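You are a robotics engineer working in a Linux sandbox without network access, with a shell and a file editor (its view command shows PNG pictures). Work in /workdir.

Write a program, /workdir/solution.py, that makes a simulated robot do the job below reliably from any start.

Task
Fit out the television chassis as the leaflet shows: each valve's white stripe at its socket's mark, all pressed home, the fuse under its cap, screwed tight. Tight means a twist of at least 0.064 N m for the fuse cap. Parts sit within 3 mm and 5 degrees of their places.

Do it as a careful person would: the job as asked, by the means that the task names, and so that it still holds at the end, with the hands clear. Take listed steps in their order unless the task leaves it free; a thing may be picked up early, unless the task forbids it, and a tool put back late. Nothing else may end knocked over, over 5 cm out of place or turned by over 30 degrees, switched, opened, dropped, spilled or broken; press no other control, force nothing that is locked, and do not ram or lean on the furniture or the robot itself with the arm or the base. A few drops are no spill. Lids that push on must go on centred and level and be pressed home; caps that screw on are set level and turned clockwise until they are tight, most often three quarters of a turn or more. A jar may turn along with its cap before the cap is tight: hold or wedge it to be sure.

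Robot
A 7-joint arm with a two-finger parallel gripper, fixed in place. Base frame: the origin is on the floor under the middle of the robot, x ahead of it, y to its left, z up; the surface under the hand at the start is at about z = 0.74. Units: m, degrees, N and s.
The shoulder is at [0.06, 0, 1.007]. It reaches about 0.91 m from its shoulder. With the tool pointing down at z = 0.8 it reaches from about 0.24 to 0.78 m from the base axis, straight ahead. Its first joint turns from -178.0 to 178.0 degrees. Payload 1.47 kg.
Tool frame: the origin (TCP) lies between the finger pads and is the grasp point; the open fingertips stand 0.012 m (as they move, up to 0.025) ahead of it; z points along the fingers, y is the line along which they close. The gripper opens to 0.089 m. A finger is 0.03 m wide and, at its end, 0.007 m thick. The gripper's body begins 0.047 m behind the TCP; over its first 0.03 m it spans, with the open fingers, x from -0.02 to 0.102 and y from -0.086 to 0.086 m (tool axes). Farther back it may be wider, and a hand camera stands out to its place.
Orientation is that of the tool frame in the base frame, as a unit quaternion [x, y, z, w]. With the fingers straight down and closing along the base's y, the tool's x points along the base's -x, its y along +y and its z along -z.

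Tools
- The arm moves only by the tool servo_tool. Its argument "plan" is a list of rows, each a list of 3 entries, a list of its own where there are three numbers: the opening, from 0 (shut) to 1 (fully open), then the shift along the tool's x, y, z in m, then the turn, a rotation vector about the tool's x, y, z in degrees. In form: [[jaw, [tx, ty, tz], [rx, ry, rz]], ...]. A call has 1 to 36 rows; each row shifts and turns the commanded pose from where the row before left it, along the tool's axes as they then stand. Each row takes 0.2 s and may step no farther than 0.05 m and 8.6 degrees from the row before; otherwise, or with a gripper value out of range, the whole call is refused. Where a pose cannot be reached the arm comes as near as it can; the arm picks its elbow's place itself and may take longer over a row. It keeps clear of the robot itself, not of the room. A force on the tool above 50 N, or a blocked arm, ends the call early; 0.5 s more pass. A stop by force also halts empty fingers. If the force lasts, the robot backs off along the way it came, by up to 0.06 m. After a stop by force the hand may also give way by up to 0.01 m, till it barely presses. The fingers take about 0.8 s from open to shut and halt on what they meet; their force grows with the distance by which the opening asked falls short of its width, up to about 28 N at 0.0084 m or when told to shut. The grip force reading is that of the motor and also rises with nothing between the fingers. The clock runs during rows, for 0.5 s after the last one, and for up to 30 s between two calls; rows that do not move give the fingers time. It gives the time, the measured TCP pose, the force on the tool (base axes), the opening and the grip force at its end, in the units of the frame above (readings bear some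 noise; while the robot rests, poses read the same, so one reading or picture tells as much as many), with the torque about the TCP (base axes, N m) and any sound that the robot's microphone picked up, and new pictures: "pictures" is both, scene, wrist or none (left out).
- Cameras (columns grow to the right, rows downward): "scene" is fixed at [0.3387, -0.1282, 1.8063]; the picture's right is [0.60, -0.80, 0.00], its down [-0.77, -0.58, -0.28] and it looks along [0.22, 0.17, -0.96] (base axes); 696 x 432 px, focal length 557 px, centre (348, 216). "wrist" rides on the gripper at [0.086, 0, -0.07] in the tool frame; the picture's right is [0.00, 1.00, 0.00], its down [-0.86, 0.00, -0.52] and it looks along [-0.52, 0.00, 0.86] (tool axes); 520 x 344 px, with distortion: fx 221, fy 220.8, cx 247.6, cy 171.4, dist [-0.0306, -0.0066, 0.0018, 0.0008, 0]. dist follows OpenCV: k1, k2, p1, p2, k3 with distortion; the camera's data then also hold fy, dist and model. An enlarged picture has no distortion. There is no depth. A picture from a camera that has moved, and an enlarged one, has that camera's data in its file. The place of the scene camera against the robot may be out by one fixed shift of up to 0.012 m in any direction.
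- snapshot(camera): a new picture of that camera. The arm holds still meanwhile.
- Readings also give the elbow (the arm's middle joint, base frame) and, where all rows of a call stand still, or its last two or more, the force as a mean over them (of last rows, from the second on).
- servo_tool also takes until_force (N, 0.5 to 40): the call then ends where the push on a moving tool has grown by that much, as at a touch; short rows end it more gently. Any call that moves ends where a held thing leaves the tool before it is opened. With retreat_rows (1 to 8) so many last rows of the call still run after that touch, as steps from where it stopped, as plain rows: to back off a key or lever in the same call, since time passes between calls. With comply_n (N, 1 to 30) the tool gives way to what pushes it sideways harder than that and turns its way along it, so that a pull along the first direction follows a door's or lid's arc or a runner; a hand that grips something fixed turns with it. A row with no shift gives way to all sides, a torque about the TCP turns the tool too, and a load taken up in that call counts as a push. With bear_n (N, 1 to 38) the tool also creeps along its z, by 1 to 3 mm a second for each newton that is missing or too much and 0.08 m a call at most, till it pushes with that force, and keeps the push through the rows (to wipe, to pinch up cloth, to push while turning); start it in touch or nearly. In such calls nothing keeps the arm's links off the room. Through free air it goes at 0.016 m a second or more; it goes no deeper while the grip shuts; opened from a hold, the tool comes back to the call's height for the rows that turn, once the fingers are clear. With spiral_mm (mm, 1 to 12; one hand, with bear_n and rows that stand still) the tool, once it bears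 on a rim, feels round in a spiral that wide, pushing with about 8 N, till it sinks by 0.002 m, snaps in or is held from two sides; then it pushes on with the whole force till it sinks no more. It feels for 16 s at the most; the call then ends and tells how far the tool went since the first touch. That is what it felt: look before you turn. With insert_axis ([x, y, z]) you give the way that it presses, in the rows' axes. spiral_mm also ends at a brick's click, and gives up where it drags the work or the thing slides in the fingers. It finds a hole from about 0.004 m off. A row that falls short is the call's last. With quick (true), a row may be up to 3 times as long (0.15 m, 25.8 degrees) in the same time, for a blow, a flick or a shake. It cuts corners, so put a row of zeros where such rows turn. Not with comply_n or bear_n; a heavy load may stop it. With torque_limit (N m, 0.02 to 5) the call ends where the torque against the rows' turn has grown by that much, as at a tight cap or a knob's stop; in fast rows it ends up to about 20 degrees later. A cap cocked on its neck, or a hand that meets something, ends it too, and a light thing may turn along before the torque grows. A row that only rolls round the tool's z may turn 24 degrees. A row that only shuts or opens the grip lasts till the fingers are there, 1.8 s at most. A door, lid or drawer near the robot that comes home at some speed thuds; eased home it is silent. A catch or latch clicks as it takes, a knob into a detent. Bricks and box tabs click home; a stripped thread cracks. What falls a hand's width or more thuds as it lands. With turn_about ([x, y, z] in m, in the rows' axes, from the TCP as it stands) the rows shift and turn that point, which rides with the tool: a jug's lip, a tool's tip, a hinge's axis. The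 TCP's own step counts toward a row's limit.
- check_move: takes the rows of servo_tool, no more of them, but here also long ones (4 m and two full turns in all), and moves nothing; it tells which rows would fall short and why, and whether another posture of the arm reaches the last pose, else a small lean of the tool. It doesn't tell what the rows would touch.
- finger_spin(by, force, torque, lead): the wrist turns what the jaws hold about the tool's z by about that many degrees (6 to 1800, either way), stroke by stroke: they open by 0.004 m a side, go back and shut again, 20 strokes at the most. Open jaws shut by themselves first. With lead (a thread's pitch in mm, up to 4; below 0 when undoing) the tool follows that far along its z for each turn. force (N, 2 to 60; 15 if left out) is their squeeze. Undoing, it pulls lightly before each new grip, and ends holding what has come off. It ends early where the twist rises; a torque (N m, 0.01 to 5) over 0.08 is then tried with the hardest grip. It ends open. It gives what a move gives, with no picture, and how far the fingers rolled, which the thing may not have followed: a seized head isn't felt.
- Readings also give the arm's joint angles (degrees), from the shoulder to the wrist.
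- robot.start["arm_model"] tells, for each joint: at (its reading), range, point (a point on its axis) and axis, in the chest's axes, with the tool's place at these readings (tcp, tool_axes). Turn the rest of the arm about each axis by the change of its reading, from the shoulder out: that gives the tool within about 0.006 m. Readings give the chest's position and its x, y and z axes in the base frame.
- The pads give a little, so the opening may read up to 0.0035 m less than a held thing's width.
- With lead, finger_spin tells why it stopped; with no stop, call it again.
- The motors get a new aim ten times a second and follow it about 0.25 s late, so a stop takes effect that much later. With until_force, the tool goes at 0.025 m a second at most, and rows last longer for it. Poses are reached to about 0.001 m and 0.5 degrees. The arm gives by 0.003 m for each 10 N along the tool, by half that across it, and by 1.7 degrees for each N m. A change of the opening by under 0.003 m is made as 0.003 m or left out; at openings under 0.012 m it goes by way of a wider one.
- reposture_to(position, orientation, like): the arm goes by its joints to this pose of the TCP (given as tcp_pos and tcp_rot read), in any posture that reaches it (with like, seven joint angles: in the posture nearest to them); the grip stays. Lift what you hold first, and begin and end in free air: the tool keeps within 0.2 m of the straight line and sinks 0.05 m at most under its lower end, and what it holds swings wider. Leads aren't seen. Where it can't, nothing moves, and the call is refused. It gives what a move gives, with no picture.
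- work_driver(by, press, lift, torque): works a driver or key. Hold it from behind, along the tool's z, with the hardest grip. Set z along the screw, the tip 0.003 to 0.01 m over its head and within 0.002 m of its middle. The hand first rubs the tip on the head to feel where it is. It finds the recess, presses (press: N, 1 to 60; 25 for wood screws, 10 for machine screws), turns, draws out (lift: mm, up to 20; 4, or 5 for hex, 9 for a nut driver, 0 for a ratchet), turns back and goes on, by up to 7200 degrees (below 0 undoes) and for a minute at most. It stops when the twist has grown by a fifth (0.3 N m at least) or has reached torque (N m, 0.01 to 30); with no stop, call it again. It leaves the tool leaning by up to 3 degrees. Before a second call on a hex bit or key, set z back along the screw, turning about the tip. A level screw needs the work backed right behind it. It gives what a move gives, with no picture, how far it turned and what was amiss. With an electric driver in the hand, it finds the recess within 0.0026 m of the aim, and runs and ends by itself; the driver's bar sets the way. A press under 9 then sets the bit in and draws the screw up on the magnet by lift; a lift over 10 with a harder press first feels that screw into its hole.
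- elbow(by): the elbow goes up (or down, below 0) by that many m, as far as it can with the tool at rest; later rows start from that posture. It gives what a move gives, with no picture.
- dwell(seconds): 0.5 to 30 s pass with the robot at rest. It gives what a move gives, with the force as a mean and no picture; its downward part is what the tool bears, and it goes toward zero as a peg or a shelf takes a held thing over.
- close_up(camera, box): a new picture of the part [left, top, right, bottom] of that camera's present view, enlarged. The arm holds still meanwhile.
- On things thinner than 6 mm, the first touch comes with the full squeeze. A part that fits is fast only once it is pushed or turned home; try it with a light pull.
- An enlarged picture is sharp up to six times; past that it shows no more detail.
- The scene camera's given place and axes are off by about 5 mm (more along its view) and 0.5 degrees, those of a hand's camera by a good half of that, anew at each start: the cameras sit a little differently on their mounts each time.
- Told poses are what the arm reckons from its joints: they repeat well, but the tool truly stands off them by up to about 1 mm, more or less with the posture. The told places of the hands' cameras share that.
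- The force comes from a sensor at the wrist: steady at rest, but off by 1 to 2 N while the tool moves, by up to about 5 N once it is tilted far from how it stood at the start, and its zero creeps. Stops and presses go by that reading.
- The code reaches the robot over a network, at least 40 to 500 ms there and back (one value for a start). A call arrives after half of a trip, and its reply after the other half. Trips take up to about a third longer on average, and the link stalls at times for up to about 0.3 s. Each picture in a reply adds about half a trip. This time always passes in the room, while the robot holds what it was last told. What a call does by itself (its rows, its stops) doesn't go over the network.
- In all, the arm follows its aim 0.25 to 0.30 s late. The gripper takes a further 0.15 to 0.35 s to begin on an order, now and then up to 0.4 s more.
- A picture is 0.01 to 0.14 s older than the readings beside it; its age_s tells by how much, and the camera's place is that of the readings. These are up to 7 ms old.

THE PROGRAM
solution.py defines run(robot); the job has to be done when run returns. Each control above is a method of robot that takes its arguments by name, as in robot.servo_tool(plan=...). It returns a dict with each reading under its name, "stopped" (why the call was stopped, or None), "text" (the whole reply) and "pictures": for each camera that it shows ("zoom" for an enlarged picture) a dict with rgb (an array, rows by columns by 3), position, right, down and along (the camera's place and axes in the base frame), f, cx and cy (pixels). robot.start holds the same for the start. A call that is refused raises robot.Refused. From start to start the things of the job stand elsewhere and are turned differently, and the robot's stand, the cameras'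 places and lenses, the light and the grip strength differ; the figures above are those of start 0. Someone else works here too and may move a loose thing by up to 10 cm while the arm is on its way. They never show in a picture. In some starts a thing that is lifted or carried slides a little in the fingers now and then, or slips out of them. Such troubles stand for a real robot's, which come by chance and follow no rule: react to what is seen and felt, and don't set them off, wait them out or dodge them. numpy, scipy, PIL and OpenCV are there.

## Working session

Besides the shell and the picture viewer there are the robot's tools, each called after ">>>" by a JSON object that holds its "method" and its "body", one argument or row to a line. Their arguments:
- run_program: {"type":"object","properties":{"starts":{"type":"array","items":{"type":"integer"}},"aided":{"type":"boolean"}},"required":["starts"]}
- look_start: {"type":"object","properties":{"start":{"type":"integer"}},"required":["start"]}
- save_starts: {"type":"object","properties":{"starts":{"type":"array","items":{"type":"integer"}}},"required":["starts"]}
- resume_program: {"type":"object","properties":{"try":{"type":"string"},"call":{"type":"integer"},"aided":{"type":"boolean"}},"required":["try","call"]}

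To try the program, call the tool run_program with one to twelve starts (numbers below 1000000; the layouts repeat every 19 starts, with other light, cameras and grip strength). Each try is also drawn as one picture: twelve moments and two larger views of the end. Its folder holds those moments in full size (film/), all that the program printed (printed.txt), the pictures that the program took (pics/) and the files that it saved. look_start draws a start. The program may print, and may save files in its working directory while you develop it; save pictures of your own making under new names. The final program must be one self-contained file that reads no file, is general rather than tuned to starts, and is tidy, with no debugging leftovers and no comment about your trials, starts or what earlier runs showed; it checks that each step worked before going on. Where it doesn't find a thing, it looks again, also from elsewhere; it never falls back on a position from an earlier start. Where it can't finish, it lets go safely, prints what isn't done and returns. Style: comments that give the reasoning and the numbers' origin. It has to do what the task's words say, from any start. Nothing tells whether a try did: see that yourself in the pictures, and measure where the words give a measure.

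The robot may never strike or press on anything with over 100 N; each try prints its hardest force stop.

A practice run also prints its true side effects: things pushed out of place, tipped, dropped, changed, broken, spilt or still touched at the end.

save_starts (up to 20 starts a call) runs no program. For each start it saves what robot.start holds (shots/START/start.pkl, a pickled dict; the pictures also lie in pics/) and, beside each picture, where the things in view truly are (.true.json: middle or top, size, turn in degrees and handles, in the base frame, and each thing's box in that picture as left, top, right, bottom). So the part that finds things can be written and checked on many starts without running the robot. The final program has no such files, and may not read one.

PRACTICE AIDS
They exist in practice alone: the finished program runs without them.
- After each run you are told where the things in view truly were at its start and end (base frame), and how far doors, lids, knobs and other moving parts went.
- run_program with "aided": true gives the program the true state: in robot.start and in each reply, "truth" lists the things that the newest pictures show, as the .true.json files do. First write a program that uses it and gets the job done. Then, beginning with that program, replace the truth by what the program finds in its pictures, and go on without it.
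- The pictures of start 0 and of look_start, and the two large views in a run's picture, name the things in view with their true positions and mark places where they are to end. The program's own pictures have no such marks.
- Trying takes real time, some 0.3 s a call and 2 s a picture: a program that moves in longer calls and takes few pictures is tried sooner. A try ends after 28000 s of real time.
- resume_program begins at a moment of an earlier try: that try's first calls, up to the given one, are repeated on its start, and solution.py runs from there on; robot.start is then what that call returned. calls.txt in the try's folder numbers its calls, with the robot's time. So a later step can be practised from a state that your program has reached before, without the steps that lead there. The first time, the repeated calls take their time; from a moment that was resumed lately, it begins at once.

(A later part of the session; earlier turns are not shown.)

>>> {"method": "run_program", "body": {
  "starts": [12,7,1,4,5,6],
  "aided": true
}}

```text
start 12: the program ran to its end; ended at 2136 s after 1639 calls; force stops 0; side effects: none; picture: runs/016_start12/film.png
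truly, at the start (base frame, m): short valve middle [0.496, 0.31, 0.783], turned -90.0 degrees; short valve middle [0.584, 0.48, 0.754], turned 70.0 degrees; short valve middle [0.624, 0.31, 0.783], turned -30.0 degrees; short valve middle [0.491, 0.479, 0.754], turned -84.0 degrees; tall valve middle [0.56, 0.31, 0.794], turned -140.0 degrees; tall valve middle [0.624, 0.38, 0.794], turned -90.0 degrees; fat valve middle [0.658, 0.524, 0.759], turned -92.0 degrees; screening can middle [0.561, -0.273, 0.767], turned 97.0 degrees; screening can middle [0.846, -0.295, 0.76], turned 171.0 degrees; screening can middle [0.632, -0.137, 0.784], turned -90.0 degrees; screening can middle [0.697, -0.137, 0.784], turned -90.0 degrees; valve top cap middle [0.723, -0.211, 0.756], turned -5.0 degrees; round knob middle [0.619, -0.205, 0.757], turned -162.0 degrees; round knob middle [0.529, -0.212, 0.757], turned -74.0 degrees; voltage selector middle [0.461, -0.149, 0.755], turned -62.0 degrees; fuse cap middle [0.492, -0.258, 0.759], turned 90.0 degrees
truly, at the end (base frame, m): short valve middle [0.564, -0.067, 0.819], turned -90.0 degrees; short valve middle [0.564, 0.135, 0.819], turned -90.0 degrees; short valve middle [0.564, -0.001, 0.819], turned -90.0 degrees; short valve middle [0.564, 0.067, 0.819], turned -89.0 degrees; tall valve middle [0.632, -0.067, 0.83], turned -90.0 degrees; tall valve middle [0.633, -0.001, 0.83], turned -90.0 degrees; fat valve middle [0.632, 0.085, 0.834], turned -90.0 degrees; screening can middle [0.565, 0.067, 0.822], turned 50.0 degrees; screening can middle [0.565, 0.135, 0.822], turned 56.0 degrees; screening can middle [0.565, -0.066, 0.822], turned -49.0 degrees; screening can middle [0.565, -0.001, 0.821], turned -124.0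 degrees; valve top cap middle [0.633, 0.085, 0.882], turned 35.0 degrees; round knob middle [0.619, -0.205, 0.757], turned -162.0 degrees; round knob middle [0.529, -0.212, 0.757], turned -74.0 degrees; voltage selector middle [0.363, -0.301, 0.747], turned 0.0 degrees; television chassis middle [0.567, 0.075, 0.795], turned -90.0 degrees
not done: voltage selector
not done: fuse
not done: fuse cap
not done: knob
troubles: no way to grip a screening can; the voltage selector has left the finger; the voltage selector has left the finger
real 1177 s, clock 2135, calls 1639, pics 362, undone 5

start 7: the program ran to its end; ended at 648 s after 499 calls; force stops 0; side effects: none; picture: runs/016_start7/film.png
truly, at the start (base frame, m): short valve middle [0.383, 0.303, 0.754], turned -13.0 degrees; short valve middle [0.596, 0.5, 0.754], turned -100.0 degrees; short valve middle [0.624, 0.31, 0.783], turned -30.0 degrees; short valve middle [0.471, 0.431, 0.762], turned -119.0 degrees; tall valve middle [0.56, 0.31, 0.794], turned -140.0 degrees; tall valve middle [0.624, 0.38, 0.794], turned -90.0 degrees; fat valve middle [0.678, 0.434, 0.766], turned 86.0 degrees; screening can middle [0.696, -0.183, 0.767], turned -138.0 degrees; screening can middle [0.545, -0.166, 0.767], turned 112.0 degrees; screening can middle [0.701, 0.042, 0.767], turned 96.0 degrees; screening can middle [0.706, -0.094, 0.767], turned -134.0 degrees; valve top cap middle [0.746, -0.232, 0.749], turned 99.0 degrees; round knob middle [0.492, -0.137, 0.757], turned -90.0 degrees; round knob middle [0.479, -0.232, 0.757], turned -176.0 degrees; voltage selector middle [0.581, -0.257, 0.755], turned -75.0 degrees; fuse cap middle [0.489, -0.31, 0.751], turned 1.0 degrees
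truly, at the end (base frame, m): short valve middle [0.383, 0.303, 0.754], turned -13.0 degrees; short valve middle [0.596, 0.5, 0.754], turned -100.0 degrees; short valve middle [0.624, 0.31, 0.783], turned -30.0 degrees; short valve middle [0.471, 0.431, 0.762], turned -119.0 degrees; tall valve middle [0.633, -0.067, 0.83], turned -90.0 degrees; tall valve middle [0.633, -0.001, 0.83], turned -90.0 degrees; fat valve middle [0.485, 0.304, 0.78], turned 116.0 degrees; screening can middle [0.696, -0.183, 0.767], turned -139.0 degrees; screening can middle [0.545, -0.166, 0.767], turned 118.0 degrees; screening can middle [0.701, 0.042, 0.767], turned 102.0 degrees; screening can middle [0.706, -0.094, 0.767], turned -135.0 degrees; valve top cap middle [0.746, -0.232, 0.749], turned 99.0 degrees; round knob middle [0.492, -0.137, 0.757], turned -90.0 degrees; round knob middle [0.479, -0.232, 0.757], turned -176.0 degrees; voltage selector middle [0.581, -0.257, 0.755], turned -75.0 degrees; fuse cap middle [0.489, -0.31, 0.751], turned 1.0 degrees
no free way for the arm
not done: fat valve
not done: top cap
not done: short valve
not done: screening can
not done: voltage selector
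not done: fuse
not done: fuse cap
not done: knob
troubles: no free way for the arm; no free way for the arm; no free way for the arm; no free way for the arm; no free way for the arm; no free way for the arm; no free way for the arm; no free way for the arm; no free way for the arm; no free way for the arm; no free way for the arm
real 385 s, clock 648, calls 499, pics 119, undone 15

start 1: the program ran to its end; ended at 2954 s after 2274 calls; force stops 2, the hardest at 50 N; side effects: none; picture: runs/016_start1/film.png
truly, at the start (base frame, m): short valve middle [0.496, 0.31, 0.783], turned -90.0 degrees; short valve middle [0.56, 0.38, 0.783], turned -90.0 degrees; short valve middle [0.624, 0.31, 0.783], turned -30.0 degrees; short valve middle [0.496, 0.38, 0.783], turned -90.0 degrees; tall valve middle [0.56, 0.31, 0.794], turned -140.0 degrees; tall valve middle [0.594, 0.436, 0.792], turned -20.0 degrees; fat valve middle [0.665, 0.462, 0.759], turned 89.0 degrees; screening can middle [0.512, -0.32, 0.763], turned -142.0 degrees; screening can middle [0.597, -0.195, 0.767], turned 167.0 degrees; screening can middle [0.632, -0.137, 0.784], turned -90.0 degrees; screening can middle [0.697, -0.137, 0.784], turned -90.0 degrees; valve top cap middle [0.705, -0.181, 0.756], turned -139.0 degrees; round knob middle [0.634, -0.308, 0.749], turned -85.0 degrees; round knob middle [0.514, -0.135, 0.757], turned 95.0 degrees; voltage selector middle [0.451, -0.121, 0.753], turned -152.0 degrees; fuse cap middle [0.47, -0.321, 0.751], turned -5.0 degrees
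truly, at the end (base frame, m): short valve middle [0.563, -0.067, 0.818], turned -91.0 degrees; short valve middle [0.563, 0.067, 0.819], turned -90.0 degrees; short valve middle [0.563, 0.135, 0.819], turned -90.0 degrees; short valve middle [0.563, -0.001, 0.819], turned -90.0 degrees; tall valve middle [0.631, -0.067, 0.83], turned -90.0 degrees; tall valve middle [0.631, -0.001, 0.83], turned -90.0 degrees; fat valve middle [0.631, 0.085, 0.834], turned -90.0 degrees; screening can middle [0.564, 0.135, 0.821], turned 154.0 degrees; screening can middle [0.564, 0.067, 0.822], turned 10.0 degrees; screening can middle [0.564, -0.067, 0.822], turned -137.0 degrees; screening can middle [0.564, -0.001, 0.822], turned -58.0 degrees; valve top cap middle [0.631, 0.085, 0.882], turned -100.0 degrees; round knob middle [0.499, 0.015, 0.798], turned 4.0 degrees; round knob middle [0.499, -0.06, 0.798], turned 63.0 degrees; voltage selector middle [0.5, 0.134, 0.8], turned 90.0 degrees; fuse cap middle [0.511, 0.21, 0.811], turned -80.0 degrees
troubles: the tall valve does not find its seat; stopped in row 2: the force on the tool ; the short valve is not right in its seat; the fingers met something on the way to ; the arm was blocked; the commanded pose ; the force on the tool passed its limit a; the fuse cap does not come down freely; the fuse cap does not come down freely; the arm was blocked; the commanded pose ; the fuse cap has gone
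real 1755 s, clock 2953, calls 2274, pics 389, undone 0

start 4: the program ran to its end; ended at 257 s after 218 calls; force stops 0; side effects: none; picture: runs/016_start4/film.png
truly, at the start (base frame, m): short valve middle [0.496, 0.31, 0.783], turned -90.0 degrees; short valve middle [0.529, 0.459, 0.758], turned 51.0 degrees; short valve middle [0.624, 0.31, 0.783], turned -30.0 degrees; short valve middle [0.496, 0.38, 0.783], turned -90.0 degrees; tall valve middle [0.56, 0.31, 0.794], turned -140.0 degrees; tall valve middle [0.624, 0.38, 0.794], turned -90.0 degrees; fat valve middle [0.65, 0.46, 0.761], turned 61.0 degrees; screening can middle [0.555, -0.284, 0.767], turned -85.0 degrees; screening can middle [0.631, -0.203, 0.767], turned 156.0 degrees; screening can middle [0.715, -0.051, 0.767], turned 14.0 degrees; screening can middle [0.705, 0.105, 0.767], turned 101.0 degrees; valve top cap middle [0.692, -0.197, 0.756], turned -90.0 degrees; round knob middle [0.738, -0.211, 0.754], turned 1.0 degrees; round knob middle [0.478, -0.161, 0.757], turned 29.0 degrees; voltage selector middle [0.696, -0.304, 0.751], turned 77.0 degrees; fuse cap middle [0.494, -0.281, 0.759], turned -137.0 degrees
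truly, at the end (base frame, m): short valve middle [0.496, 0.31, 0.783], turned -90.0 degrees; short valve middle [0.529, 0.459, 0.758], turned 51.0 degrees; short valve middle [0.496, 0.38, 0.783], turned -90.0 degrees; tall valve middle [0.56, 0.31, 0.794], turned -140.0 degrees; tall valve middle [0.624, 0.38, 0.794], turned -90.0 degrees; fat valve middle [0.65, 0.46, 0.761], turned 61.0 degrees; screening can middle [0.555, -0.284, 0.767], turned -85.0 degrees; screening can middle [0.631, -0.203, 0.767], turned 156.0 degrees; screening can middle [0.715, -0.051, 0.767], turned 14.0 degrees; screening can middle [0.705, 0.105, 0.767], turned 101.0 degrees; valve top cap middle [0.692, -0.197, 0.756], turned -90.0 degrees; round knob middle [0.738, -0.211, 0.754], turned 1.0 degrees; round knob middle [0.478, -0.161, 0.757], turned 29.0 degrees; voltage selector middle [0.696, -0.304, 0.751], turned 77.0 degrees; fuse cap middle [0.494, -0.281, 0.759], turned -137.0 degrees; green job board middle [0.592, 0.075, 0.75], turned -90.0 degrees
mat, rack, block or leaflet are not in sight
not done: tall valve
not done: fat valve
not done: top cap
not done: short valve
not done: screening can
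not done: voltage selector
not done: fuse
not done: fuse cap
not done: knob
troubles: mat, rack, block or leaflet are not in s
real 140 s, clock 257, calls 218, pics 71, undone 17

start 5: the program ran to its end; ended at 747 s after 550 calls; force stops 0; side effects: none; picture: runs/016_start5/film.png
truly, at the start (base frame, m): cartridge fuse middle [0.687, -0.26, 0.764], turned -90.0 degrees; short valve middle [0.496, 0.31, 0.783], turned -90.0 degrees; short valve middle [0.544, 0.43, 0.762], turned -109.0 degrees; short valve middle [0.624, 0.31, 0.783], turned -30.0 degrees; short valve middle [0.422, 0.543, 0.754], turned 122.0 degrees; tall valve middle [0.564, 0.375, 0.794], turned 47.0 degrees; tall valve middle [0.634, 0.495, 0.754], turned -109.0 degrees; fat valve middle [0.688, 0.527, 0.758], turned 53.0 degrees; screening can middle [0.562, -0.137, 0.784], turned -90.0 degrees; screening can middle [0.57, -0.284, 0.767], turned -118.0 degrees; screening can middle [0.712, -0.081, 0.767], turned 126.0 degrees; screening can middle [0.702, 0.057, 0.767], turned 129.0 degrees; valve top cap middle [0.67, -0.227, 0.756], turned 131.0 degrees; round knob middle [0.449, -0.182, 0.755], turned -123.0 degrees; round knob middle [0.537, -0.208, 0.757], turned 0.0 degrees; voltage selector middle [0.738, -0.271, 0.749], turned 70.0 degrees
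truly, at the end (base frame, m): short valve middle [0.496, 0.31, 0.783], turned -90.0 degrees; short valve middle [0.544, 0.43, 0.762], turned -109.0 degrees; short valve middle [0.624, 0.31, 0.783], turned -30.0 degrees; short valve middle [0.422, 0.543, 0.754], turned 122.0 degrees; tall valve middle [0.633, -0.067, 0.83], turned -89.0 degrees; tall valve middle [0.633, -0.001, 0.83], turned -89.0 degrees; fat valve middle [0.688, 0.527, 0.758], turned 53.0 degrees; screening can middle [0.562, -0.137, 0.784], turned -90.0 degrees; screening can middle [0.57, -0.284, 0.767], turned -116.0 degrees; screening can middle [0.712, -0.081, 0.767], turned 125.0 degrees; screening can middle [0.702, 0.057, 0.767], turned 129.0 degrees; valve top cap middle [0.67, -0.227, 0.756], turned 131.0 degrees; round knob middle [0.449, -0.182, 0.755], turned -123.0 degrees; round knob middle [0.537, -0.208, 0.757], turned 0.0 degrees; voltage selector middle [0.739, -0.271, 0.749], turned 70.0 degrees; fuse cap middle [0.484, -0.317, 0.751], turned -4.0 degrees
not done: fat valve
not done: top cap
not done: short valve
not done: screening can
not done: voltage selector
not done: fuse
not done: fuse cap
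not done: knob
troubles: no way to grip a fat valve; no way to grip a fat valve; no way to grip a fat valve; no way to grip a fat valve; no way to grip a fat valve; no way to grip a fat valve; no way to grip a fat valve; no way to grip a fat valve; no way to grip a fat valve; no way to grip a fat valve; no way to grip a fat valve; no way to grip a fat valve
real 448 s, clock 746, calls 550, pics 147, undone 15

start 6: the program ran to its end; ended at 1437 s after 953 calls; force stops 0; side effects: none; picture: runs/016_start6/film.png
truly, at the start (base frame, m): short valve middle [0.496, 0.31, 0.783], turned -90.0 degrees; short valve middle [0.52, 0.428, 0.762], turned -110.0 degrees; short valve middle [0.624, 0.31, 0.783], turned -30.0 degrees; short valve middle [0.399, 0.427, 0.754], turned 8.0 degrees; tall valve middle [0.56, 0.31, 0.794], turned -140.0 degrees; tall valve middle [0.624, 0.38, 0.794], turned -90.0 degrees; fat valve middle [0.654, 0.473, 0.759], turned 134.0 degrees; screening can middle [0.715, -0.308, 0.759], turned 8.0 degrees; screening can middle [0.482, -0.206, 0.767], turned 143.0 degrees; screening can middle [0.606, -0.138, 0.767], turned 136.0 degrees; screening can middle [0.705, -0.009, 0.767], turned 162.0 degrees; valve top cap middle [0.664, -0.185, 0.756], turned -50.0 degrees; round knob middle [0.513, -0.142, 0.757], turned -81.0 degrees; round knob middle [0.571, -0.297, 0.755], turned 27.0 degrees; voltage selector middle [0.489, -0.298, 0.749], turned 3.0 degrees; fuse cap middle [0.492, -0.258, 0.759], turned 90.0 degrees
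truly, at the end (base frame, m): short valve middle [0.564, -0.067, 0.819], turned -89.0 degrees; short valve middle [0.52, 0.428, 0.762], turned -110.0 degrees; short valve middle [0.564, -0.001, 0.819], turned -90.0 degrees; short valve middle [0.564, 0.067, 0.819], turned -90.0 degrees; tall valve middle [0.632, -0.067, 0.83], turned -91.0 degrees; tall valve middle [0.632, -0.001, 0.83], turned -90.0 degrees; fat valve middle [0.632, 0.085, 0.834], turned -90.0 degrees; screening can middle [0.715, -0.308, 0.759], turned 8.0 degrees; screening can middle [0.482, -0.206, 0.767], turned 145.0 degrees; screening can middle [0.605, -0.138, 0.767], turned 137.0 degrees; screening can middle [0.705, -0.009, 0.767], turned 168.0 degrees; valve top cap middle [0.632, 0.085, 0.882], turned -28.0 degrees; round knob middle [0.513, -0.142, 0.757], turned -81.0 degrees; round knob middle [0.571, -0.298, 0.755], turned 28.0 degrees; voltage selector middle [0.489, -0.298, 0.749], turned 3.0 degrees; fuse cap middle [0.492, -0.258, 0.759], turned 90.0 degrees
not done: short valve
not done: screening can
not done: voltage selector
not done: fuse
not done: fuse cap
not done: knob
troubles: no way to grip a short valve; no way to grip a short valve; no way to grip a short valve; no way to grip a short valve; no way to grip a short valve; no way to grip a short valve; no way to grip a short valve; no way to grip a short valve; no way to grip a short valve; no way to grip a short valve; no way to grip a short valve; no way to grip a short valve
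real 768 s, clock 1436, calls 953, pics 224, undone 10
```

```bash
cd /workdir; cat > dev/lg.sh <<'E'
#!/bin/sh
# lg.sh RUN_START [pattern] [before] [after]: context round troubles
f=runs/$(echo $1 | sed 's/_/_start/')/log.txt
grep -n -B${3:-3} -A${4:-0} -- "${2:-TROUBLE}" $f | sed -E 's/^([0-9]+)[-:] *[0-9]+ +[0-9]+ +[0-9]+ +([0-9]+)/\1 p\2/; s/  +/ /g' | cut -c1-${W:-230}
E
chmod +x dev/lg.sh; dev/lg.sh 016_1 TROUBLE 3 | head -70
```

```text
44 p92 press 11.9:1 11.4:3 10.9:5 10.6:7 10.6:9 10.6:3 10.7:1 lat 1.1 off [-0.9 4.1]
45 p92 press 11.2:1 10.8:3 10.8:4 10.7:7 10.4:8 10.3:10 10.4:3 10.4:2 lat 2.1 off [0.1 3.5]
46 p92 press 11.0:2 10.9:4 10.7:6 10.5:8 10.4:9 10.5:4 10.5:2 lat 1.5 off [-1.3 2.2]
47 p92 TROUBLE s25 the tall valve does not find its seat 
--
109 p161 chassis s72 [ 0.1 -0.4 0. ] [565.5 77.6 785.5] 0.02
110 p162 slid s73 False short valve(563.5,-67.4,833.9|t0 a0 r0.00) T[ 0.5 0.4 -3.9] t0 y-90.0
111 p162 ! servo_tool snap stopped in row 2: the force on the tool passed its limit at 50 N (the readings are from after the stop); the commanded pose is now the measured one [1.5, 0.4, 0.4]
112 p162 TROUBLE s74 stopped in row 2: the force on the tool passed its limit at 50 N (the readings are from after the stop); the commanded pose is now the measured one 12.7:0 12.0:2 10.2:2 9.4:3 9.0:6 8.9:7 8.6:9 7.9:11 7.6:13 7.
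--
123 p171 press 12.2:0 11.5:1 10.2:2 9.2:3 7.7:3 6.8:5 6.7:7 6.3:10 6.0:11 5.6:13 5.4:15 5.1:16 4.7:19 0.7:17 0.7:17 0.7:20 0.7:21 0.7:25 0.7:27 0.7:31 0.6:9 0.7:3 0.7:-0 lat 3.2 off [-0.1 0.2]
124 p174 chassis s82 [ 0.4 -0.1 0. ] [565.7 77.6 785.5] -0.19
125 p174 seat s81 0.3 0.1 8.7 short valve(563.2,-67.6,819.1|t1 a6 r0.61) T[ 0.8 0.6 -0.1] t1 y-82.0
126 p174 TROUBLE s83 the short valve is not right in its seat 
--
229 p289 recognise s163 3 voltage selector(527.6,389.3,769.5|t90 a150 r0.73) => voltage selector(527.3,388.7,769.7|t91 a150 r0.72) T[ 0.7 0.3 -1.7] t90 y-120.0
230 p289 plan s164 voltage selector(527.3,388.7,769.7|t91 a150 r0.72) -> chassis 0 t0 [499.2 134.6 796.5] cost 5.67 pitch 8 tilt 83/8 roll 0 [ 65 57 0 89 -82 86 146] [ 15 17 0 119 2 50 14] 2.0s
231 p290 ! servo_tool None stopped in row 5: the force on the tool changed by as much as was asked; the commanded pose now lies on the row's line, as far along as the tool got [-2.2, -1.7, -0.1]
232 p290 TROUBLE s166 the fingers met something on the way to the voltage selector 
--
261 p315 plan s184 fuse cap(469.7,-321.2,752.5|t90 a-96 r0.68) -> table None t0 [ 361.2 -302.2 740.5] cost 4.00 pitch 75 tilt 15/75 roll 0 [-43 32 0 104 14 52 42] [ -63 70 0 59 29 119 -156] 1.4s
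262 p317 picked s185 w 22.4 corr [0.5 0.6 0. ]
263 p317 ! reposture_to None the arm was blocked; the commanded pose is now the measured one [-0.1, 1.1, -0.4]
264 p317 TROUBLE s186 the arm was blocked; the commanded pose is now the measured one 
--
269 p320 plan s188 fuse cap(471.0,-320.8,753.0|t88 a-95 r0.70) -> table None t0 [ 361.2 -302.2 740.5] cost 3.99 pitch 75 tilt 13/75 roll 0 [-42 32 0 105 13 51 42] [ -63 70 0 59 29 119 -156] 1.4s
270 p322 picked s189 w 22.4 corr [ 0.1 -0.1 0. ]
271 p322 ! reposture_to None the force on the tool passed its limit at 50 N (the readings are from after the stop); the commanded pose is now the measured one [-0.7, 1.1, -0.1]
272 p322 TROUBLE s190 the force on the tool passed its limit at 50 N (the readings are from after the stop); the commanded pose is now the measured one 
--
280 p328 ! servo_tool None stopped in row 2: the force on the tool changed by as much as was asked; the commanded pose now lies on the row's line, as far along as the tool got [-0.3, 0.9, 0.0]
281 p328 approach off [-0.2 0.8 5.3] [-0.2 0.1 0. ]
282 p329 slid s195 False fuse cap(360.8,-301.4,763.3|t0 a-92 r0.00) T[ 0.2 1.4 -1.3] t1 y-144.0
283 p329 TROUBLE s196 the fuse cap does not come down freely 
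--
291 p335 ! servo_tool None stopped in row 2: the force on the tool changed by as much as was asked; the commanded pose now lies on the row's line, as far along as the tool got [-0.8, 1.4, 0.0]
292 p335 approach off [0.4 0.5 5.6] [-0.2 0.2 0.1]
293 p336 slid s201 False fuse cap(361.5,-301.7,763.0|t0 a-75 r0.00) T[-0.5 0.7 -1. ] t1 y-145.0
294 p336 TROUBLE s202 the fuse cap does not come down freely 
295 p336 ! reposture_to None the arm was blocked; the commanded pose is now the measured one [-0.4, 1.2, -0.3]
296 p336 TROUBLE s203 the arm was blocked; the commanded pose is now the measured one 
--
298 p344 collect s205
299 p347 recognise s206 3 fuse cap(297.8,-324.5,753.1|t90 a-172 r0.68) => fuse cap(297.5,-324.5,752.0|t90 a8 r0.71) T[ 0.5 0.5 -1. ] t89 y99.0
300 p347 collected; missing []
301 p347 TROUBLE s207 the fuse cap has gone 
```

```bash
cd /workdir && f=runs/016_start1/log.txt; sed -n '25,33p' $f | cut -c20-200; echo; sed -n 112p $f | cut -c180-400; sed -n '113,122p;222,330p' $f | grep -v "chassis s\|recognise" | sed -E 's/^ *[0-9]+ +[0-9]+ +([0-9]+) +([0-9]+)/c\1 p\2/; s/  +/ /g' | cut -c1-235
```

```text
  stripe yaw -140.2 T[ 0.7  0.6 -1.3] t0 y-140.0
 plan s20 tall valve(559.3,309.4,795.3|t0 a-50 r0.58) -> chassis 0 t0 [632.2 -67.2 797.5] cost 0.55 pitch 0 tilt 0/0 roll 0 [ 31  31   0  98   0  49 112] [ -6  26   0 100   0  53  2
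  picked s21 w 28.8 corr [ 0.1 -0.1  0. ]
  slid s22 True tall valve(632.7,-66.9,869.4|t0 a-0 r0.00) T[-0.7  0.9 -5.4] t0 y-81.0
  chassis s23 [-0.1 -0.1  0. ] [566.   77.8 785.5] 0.07
  slid s24 False tall valve(632.3,-67.1,845.4|t0 a-0 r0.00) T[-0.3  0.1 -5.4] t0 y-81.0
  press 13.7:1 13.5:3 13.2:5 10.7:3 10.4:5 10.2:6 10.0:9 9.9:11 9.8:4 9.8:1 lat 3.0 off [ 1.6 -0.6]
  press 12.8:0 11.8:4 10.9:5 10.8:6 10.4:8 10.2:10 10.2:4 10.7:1 lat 1.6 off [ 1.5 -0.4]
  press 13.9:1 12.0:2 11.6:1 10.9:4 10.7:5 10.3:7 10.1:8 10.0:11 9.9:4 9.9:2 lat 2.1 off [ 1.3 -1.5]

 12.7:0 12.0:2 10.2:2 9.4:3 9.0:6 8.9:7 8.6:9 7.9:11 7.6:13 7.0:15 6.6:17 6.5:18
c863 p162 ! servo_tool pop None [0.2, -0.4, -0.6]
c876 p162 press 10.9:0 9.8:0 8.0:-0 6.7:-0 5.3:-0 3.9:0 2.8:0 2.1:3 2.1:1 lat 1.4 off [0.1 0.6]
c895 p166 stripe yaw -90.1 T[ 0.8 0.4 -1.6] t0 y-90.0
c895 p166 plan s76 short valve(495.2,309.6,784.6|t0 a-0 r0.61) -> chassis 0 t0 [563.5 -67.4 797.5] cost 0.45 pitch 0 tilt 0/0 roll 0 [ 35 24 0 113 0 42 35] [ -7 16 0 118 0 45 -7] 0.2s
c903 p168 picked s77 w 26.4 corr [0. 0.2 0. ]
c908 p169 slid s78 True short valve(563.4,-67.3,851.8|t0 a-0 r0.00) T[ 1.6 -0.7 -0.8] t0 y-82.0
c911 p171 slid s80 False short valve(563.4,-67.5,834.4|t0 a-0 r0.00) T[ 0.6 -0.5 -1.4] t0 y-82.0
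c926 p171 ! servo_tool snap None [4.4, -0.8, 13.9]
c1541 p279 seat s156 0.2 -1.6 0.6 screening can(563.1,134.2,821.9|t1 a0 r0.51) T[ 0.9 0.8 -0.9] t0 y154.0
c1550 p282 plan s159 voltage selector(445.6,-121.6,753.3|t97 a110 r0.73) -> rack None t90 [531.9 386.8 769.5] cost 9.37 pitch 105 tilt 18/15 roll 16 [-20 6 0 147 41 25 8] [35 42 0 84 15 60 56] 3.2s
c1559 p284 picked s160 w 28.0 corr [-0. 0.2 0. ]
c1564 p285 slid s161 False voltage selector(527.8,389.3,789.6|t90 a150 r0.00) T[ 0.2 -0.3 -1.6] t89 y-120.0
c1566 p286 slid s162 False voltage selector(527.9,389.1,772.6|t90 a150 r0.00) T[ 0.1 -0.1 -1.6] t89 y-120.0
c1569 p286 press 2.0:0 0.4:1 0.3:2 lat 0.4 off [0.3 0.2]
c1581 p289 plan s164 voltage selector(527.3,388.7,769.7|t91 a150 r0.72) -> chassis 0 t0 [499.2 134.6 796.5] cost 5.67 pitch 8 tilt 83/8 roll 0 [ 65 57 0 89 -82 86 146] [ 15 17 0 119 2 50 14] 2.0s
c1588 p290 ! servo_tool None stopped in row 5: the force on the tool changed by as much as was asked; the commanded pose now lies on the row's line, as far along as the tool got [-2.2, -1.7, -0.1]
c1588 p290 TROUBLE s166 the fingers met something on the way to the voltage selector 
c1601 p293 plan s168 voltage selector(527.3,388.8,769.6|t91 a150 r0.70) -> chassis 0 t0 [499.2 134.6 796.5] cost 5.92 pitch 15 tilt 76/15 roll 0 [ 64 53 0 91 -78 80 144] [ 17 2 0 145 -15 17 -148] 1.9s
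c1611 p295 picked s169 w 28.0 corr [ 0.3 -0.1 0. ]
c1612 p295 REFUSED reposture_to it found no way there; nothing moved
c1646 p296 slid s170 True voltage selector(504.0,134.9,830.5|t0 a180 r0.00) T[-3. 0.1 0.5] t1 y90.0
c1649 p298 slid s172 False voltage selector(499.5,134.2,814.6|t0 a179 r0.00) T[-3.5 -0.2 0.4] t1 y90.0
c1658 p298 press 10.3:-0 9.1:-0 8.0:2 8.0:5 8.0:6 7.9:10 8.3:3 8.3:1 lat 1.3 off [1.1 0.5]
c1668 p298 press 10.2:0 8.8:0 7.8:1 8.0:4 7.9:8 8.0:10 8.2:4 8.1:1 lat 1.4 off [1.3 0.3]
c1678 p298 press 10.2:-0 8.1:-0 8.0:2 7.8:5 7.9:8 7.9:10 8.1:4 9.1:0 lat 1.0 off [1. 0.3]
c1688 p298 press 9.9:0 8.8:0 8.1:2 8.1:6 8.0:8 8.0:10 8.3:3 8.3:1 lat 1.5 off [0.8 0.9]
c1698 p298 press 9.1:-0 8.1:-0 7.9:2 7.7:5 7.7:8 7.7:10 8.1:3 8.1:0 lat 1.1 off [1.2 0.3]
c1708 p298 press 10.0:-0 8.7:0 8.3:2 8.2:6 8.1:8 8.2:11 8.4:3 8.1:1 lat 1.0 off [0.3 0.4]
c1718 p298 press 9.8:0 8.6:0 8.0:3 8.0:4 8.1:8 8.0:10 8.5:3 8.3:1 lat 1.6 off [0.9 0.1]
c1733 p298 ! servo_tool snap None [4.1, 0.7, 10.4]
c1740 p298 press 9.7:-0 8.8:0 7.5:1 6.7:2 6.4:3 5.6:4 3.9:5 3.4:7 3.0:8 2.5:11 2.1:13 1.7:14 -1.7:11 -1.7:12 -1.6:15 -1.7:18 -1.9:21 -2.0:24 -1.6:7 -1.6:1 lat 4.1 off [1.7 0.1]
c1752 p301 seat s173 0.5 -0.4 0.0 voltage selector(499.2,134.0,801.1|t0 a-0 r0.70) T[ 0.8 1. -1.1] t0 y90.0
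c1762 p304 plan s176 fuse(686.2,-260.5,764.9|t0 a6 r0.50) -> chassis 0 t0 [510.3 209.6 786.5] cost 4.24 pitch 7 tilt 8/8 roll 0 [-22 46 0 79 0 46 1] [ 24 11 0 128 1 32 -6] 1.3s
c1770 p306 picked s177 w 6.4 corr [-0.1 0.2 0. ]
c1776 p307 slid s178 True fuse(510.1,209.6,851.5|t0 a60 r0.00) T[-0.1 0.4 -3.5] t1 y-37.0
c1779 p309 slid s180 False fuse(509.7,209.4,827.8|t0 a60 r0.00) T[ 0.3 0.6 -3.8] t1 y-37.0
c1800 p309 press 22.2:-0 21.4:0 20.2:0 18.1:0 17.0:0 15.9:0 14.9:0 13.8:0 11.5:0 10.3:0 8.8:0 7.8:0 5.8:0 4.8:0 2.9:-0 1.8:-0 1.2:2 1.1:7 1.2:3 1.8:-0 lat 1.2 off [1.1 0.3]
c1812 p312 seat s181 0.4 -1.9 0.0 fuse(509.8,209.3,800.6|t0 a-0 r0.50) T[ 1.2 0.7 -0.6] t0 y-45.0
c1822 p315 plan s184 fuse cap(469.7,-321.2,752.5|t90 a-96 r0.68) -> table None t0 [ 361.2 -302.2 740.5] cost 4.00 pitch 75 tilt 15/75 roll 0 [-43 32 0 104 14 52 42] [ -63 70 0 59 29 119 -156] 1.4s
c1830 p317 picked s185 w 22.4 corr [0.5 0.6 0. ]
c1833 p317 ! reposture_to None the arm was blocked; the commanded pose is now the measured one [-0.1, 1.1, -0.4]
c1833 p317 TROUBLE s186 the arm was blocked; the commanded pose is now the measured one 
c1836 p317 REFUSED reposture_to it found no way there; nothing moved
c1857 p317 hop off [-43 30 0 104 14 55 43] [-12 36 -36 103 37 62 28] [ 0.1 0.4 -0.8]
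c1868 p317 press 10.5:0 8.3:-0 7.5:0 6.0:0 4.6:-0 2.5:0 1.8:-0 0.4:0 -0.5:2 lat 0.6 off [ 0.4 -0.2]
c1880 p320 plan s188 fuse cap(471.0,-320.8,753.0|t88 a-95 r0.70) -> table None t0 [ 361.2 -302.2 740.5] cost 3.99 pitch 75 tilt 13/75 roll 0 [-42 32 0 105 13 51 42] [ -63 70 0 59 29 119 -156] 1.4s
c1888 p322 picked s189 w 22.4 corr [ 0.1 -0.1 0. ]
c1891 p322 ! reposture_to None the force on the tool passed its limit at 50 N (the readings are from after the stop); the commanded pose is now the measured one [-0.7, 1.1, -0.1]
c1891 p322 TROUBLE s190 the force on the tool passed its limit at 50 N (the readings are from after the stop); the commanded pose is now the measured one 
c1894 p322 REFUSED reposture_to it found no way there; nothing moved
c1915 p322 hop off [-42 30 0 105 13 53 43] [-12 36 -36 103 35 60 28] [ 0.1 -0.1 -0.4]
c1926 p322 press 10.8:0 9.5:-0 7.6:-0 6.1:0 5.3:-0 3.0:0 1.8:-0 0.6:-0 -0.4:2 lat 0.7 off [-0.2 0.4]
c1938 p325 plan s192 fuse cap(469.0,-319.9,752.9|t88 a-95 r0.67) -> table None t0 [ 361.2 -302.2 740.5] cost 3.99 pitch 75 tilt 13/75 roll 0 [-42 31 0 106 13 51 42] [ -63 70 0 59 29 119 -156] 1.5s
c1946 p327 picked s193 w 22.4 corr [0.3 0.2 0. ]
c1951 p328 slid s194 False fuse cap(361.1,-301.5,766.8|t0 a-92 r0.00) T[-0.1 1.5 -0.8] t1 y-144.0
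c1952 p328 ! servo_tool None stopped in row 2: the force on the tool changed by as much as was asked; the commanded pose now lies on the row's line, as far along as the tool got [-0.3, 0.9, 0.0]
c1952 p328 approach off [-0.2 0.8 5.3] [-0.2 0.1 0. ]
c1954 p329 slid s195 False fuse cap(360.8,-301.4,763.3|t0 a-92 r0.00) T[ 0.2 1.4 -1.3] t1 y-144.0
c1954 p329 TROUBLE s196 the fuse cap does not come down freely 
c1957 p329 REFUSED reposture_to it found no way there; nothing moved
c1979 p329 hop off [-42 29 0 105 12 53 43] [-10 36 -37 104 36 60 28] [0.1 0.7 0. ]
c1990 p329 press 10.4:0 9.2:0 8.3:0 6.4:0 5.3:0 3.1:-0 2.1:0 1.0:0 0.3:2 lat 0.3 off [-0.2 0. ]
c2002 p332 plan s198 fuse cap(468.3,-319.4,753.0|t89 a-95 r0.68) -> table None t0 [ 361.2 -302.2 740.5] cost 3.99 pitch 75 tilt 14/75 roll 0 [-42 31 0 106 13 51 42] [ -63 70 0 59 29 119 -156] 1.3s
c2010 p334 picked s199 w 22.4 corr [0.3 0.3 0. ]
c2015 p335 slid s200 False fuse cap(361.3,-301.7,766.7|t0 a-75 r0.00) T[-0.3 0.7 -0.7] t1 y-145.0
c2016 p335 ! servo_tool None stopped in row 2: the force on the tool changed by as much as was asked; the commanded pose now lies on the row's line, as far along as the tool got [-0.8, 1.4, 0.0]
c2016 p335 approach off [0.4 0.5 5.6] [-0.2 0.2 0.1]
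c2018 p336 slid s201 False fuse cap(361.5,-301.7,763.0|t0 a-75 r0.00) T[-0.5 0.7 -1. ] t1 y-145.0
c2018 p336 TROUBLE s202 the fuse cap does not come down freely 
c2020 p336 ! reposture_to None the arm was blocked; the commanded pose is now the measured one [-0.4, 1.2, -0.3]
c2020 p336 TROUBLE s203 the arm was blocked; the commanded pose is now the measured one 
c2048 p344 collect s205
c2057 p347 collected; missing []
c2057 p347 TROUBLE s207 the fuse cap has gone 
c2067 p350 plan s209 fuse cap(297.6,-324.5,752.2|t90 a8 r0.70) -> table None t0 [ 361.2 -302.2 740.5] cost 4.00 pitch 75 tilt 15/75 roll 0 [-47 14 0 133 -18 41 -40] [ -63 70 0 59 29 119 -156] 1.4s
c2076 p352 picked s210 w 22.0 corr [-0.1 -0. 0. ]
c2080 p353 slid s211 False fuse cap(361.8,-302.2,766.7|t0 a-86 r0.00) T[ 0.2 -0.8 -0.7] t0 y-153.0
c2081 p353 ! servo_tool None stopped in row 2: the force on the tool changed by as much as was asked; the commanded pose now lies on the row's line, as far along as the tool got [-0.5, 1.6, -0.4]
c2081 p353 approach off [0.4 0. 4.8] [0.2 0.3 0. ]
c2083 p354 slid s212 True fuse cap(361.7,-302.1,760.5|t0 a-86 r0.00) T[ 0.3 -0.9 1.5] t0 y-153.0
c2084 p354 ! servo_tool None stopped in row 2: the force on the tool changed by as much as was asked; the commanded pose now lies on the row's line, as far along as the tool got [-0.9, 1.7, 0.7]
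c2084 p354 approach off [ 0.2 -0.2 3. ] [ 0.2 0.3 -0. ]
c2086 p355 slid s213 False fuse cap(361.7,-302.3,760.6|t0 a-86 r0.00) T[ 0.3 -0.7 1.4] t0 y-153.0
c2090 p355 press 7.8:-0 6.7:0 6.0:4 6.6:2 lat 1.9 off [0.2 0.2]
c2102 p358 plan s215 fuse cap(359.7,-294.3,752.0|t0 a-68 r0.60) -> chassis 0 t0 [510.2 209.3 800.8] cost 1.53 pitch 0 tilt 0/0 roll 0 [-44 11 0 139 0 29 -6] [ 24 15 0 121 0 43 -5] 0.4s
c2110 p360 picked s216 w 22.0 corr [ 0.3 -0. 0. ]
c2112 p360 hop off [ 24 1 0 119 0 49 -5] [ -5 1 30 118 0 50 -4] [ 0.6 -1.6 0.5]
c2115 p361 slid s217 False fuse cap(510.8,209.4,851.4|t0 a-0 r0.00) T-
c2118 p363 slid s219 False fuse cap(510.0,209.5,819.7|t0 a-0 r0.00) T[ 0. 0.5 -0.7] t0 y-86.0
c2126 p363 press 4.8:0 3.0:-0 1.9:-0 0.7:-1 0.7:2 0.7:5 0.7:2 lat 1.9 off [0.2 0.3]
c2129 p363 ! finger_spin None the twist at the wrist rose to the torque asked for [0.0, 0.1, -0.6]
c2142 p366 seat s220 0.1 0.0 0.0 fuse cap(509.9,209.2,811.8|t0 a-0 r0.60) T[ 1.1 0.8 -0.8] t0 y-80.0
c2153 p369 plan s223 knob(512.9,-135.3,758.7|t0 a6 r0.80) -> chassis 0 t0 [498. -60.8 789. ] cost 1.46 pitch 0 tilt 0/0 roll 0 [-16 18 0 128 0 33 -37] [ -7 8 0 133 0 37 7] 0.3s
c2161 p371 picked s224 w 29.6 corr [-0.1 -0.1 0. ]
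c2165 p372 slid s225 False knob(497.9,-60.6,833.8|t0 a-30 r0.00) T[ 1.1 -0.4 -1.8] t0 y60.0
c2168 p374 slid s227 False knob(498.3,-60.6,815.3|t0 a-30 r0.00) T[ 0.7 -0.4 -1.3] t0 y60.0
c2185 p374 ! servo_tool snap None [-0.3, 0.0, 17.1]
```

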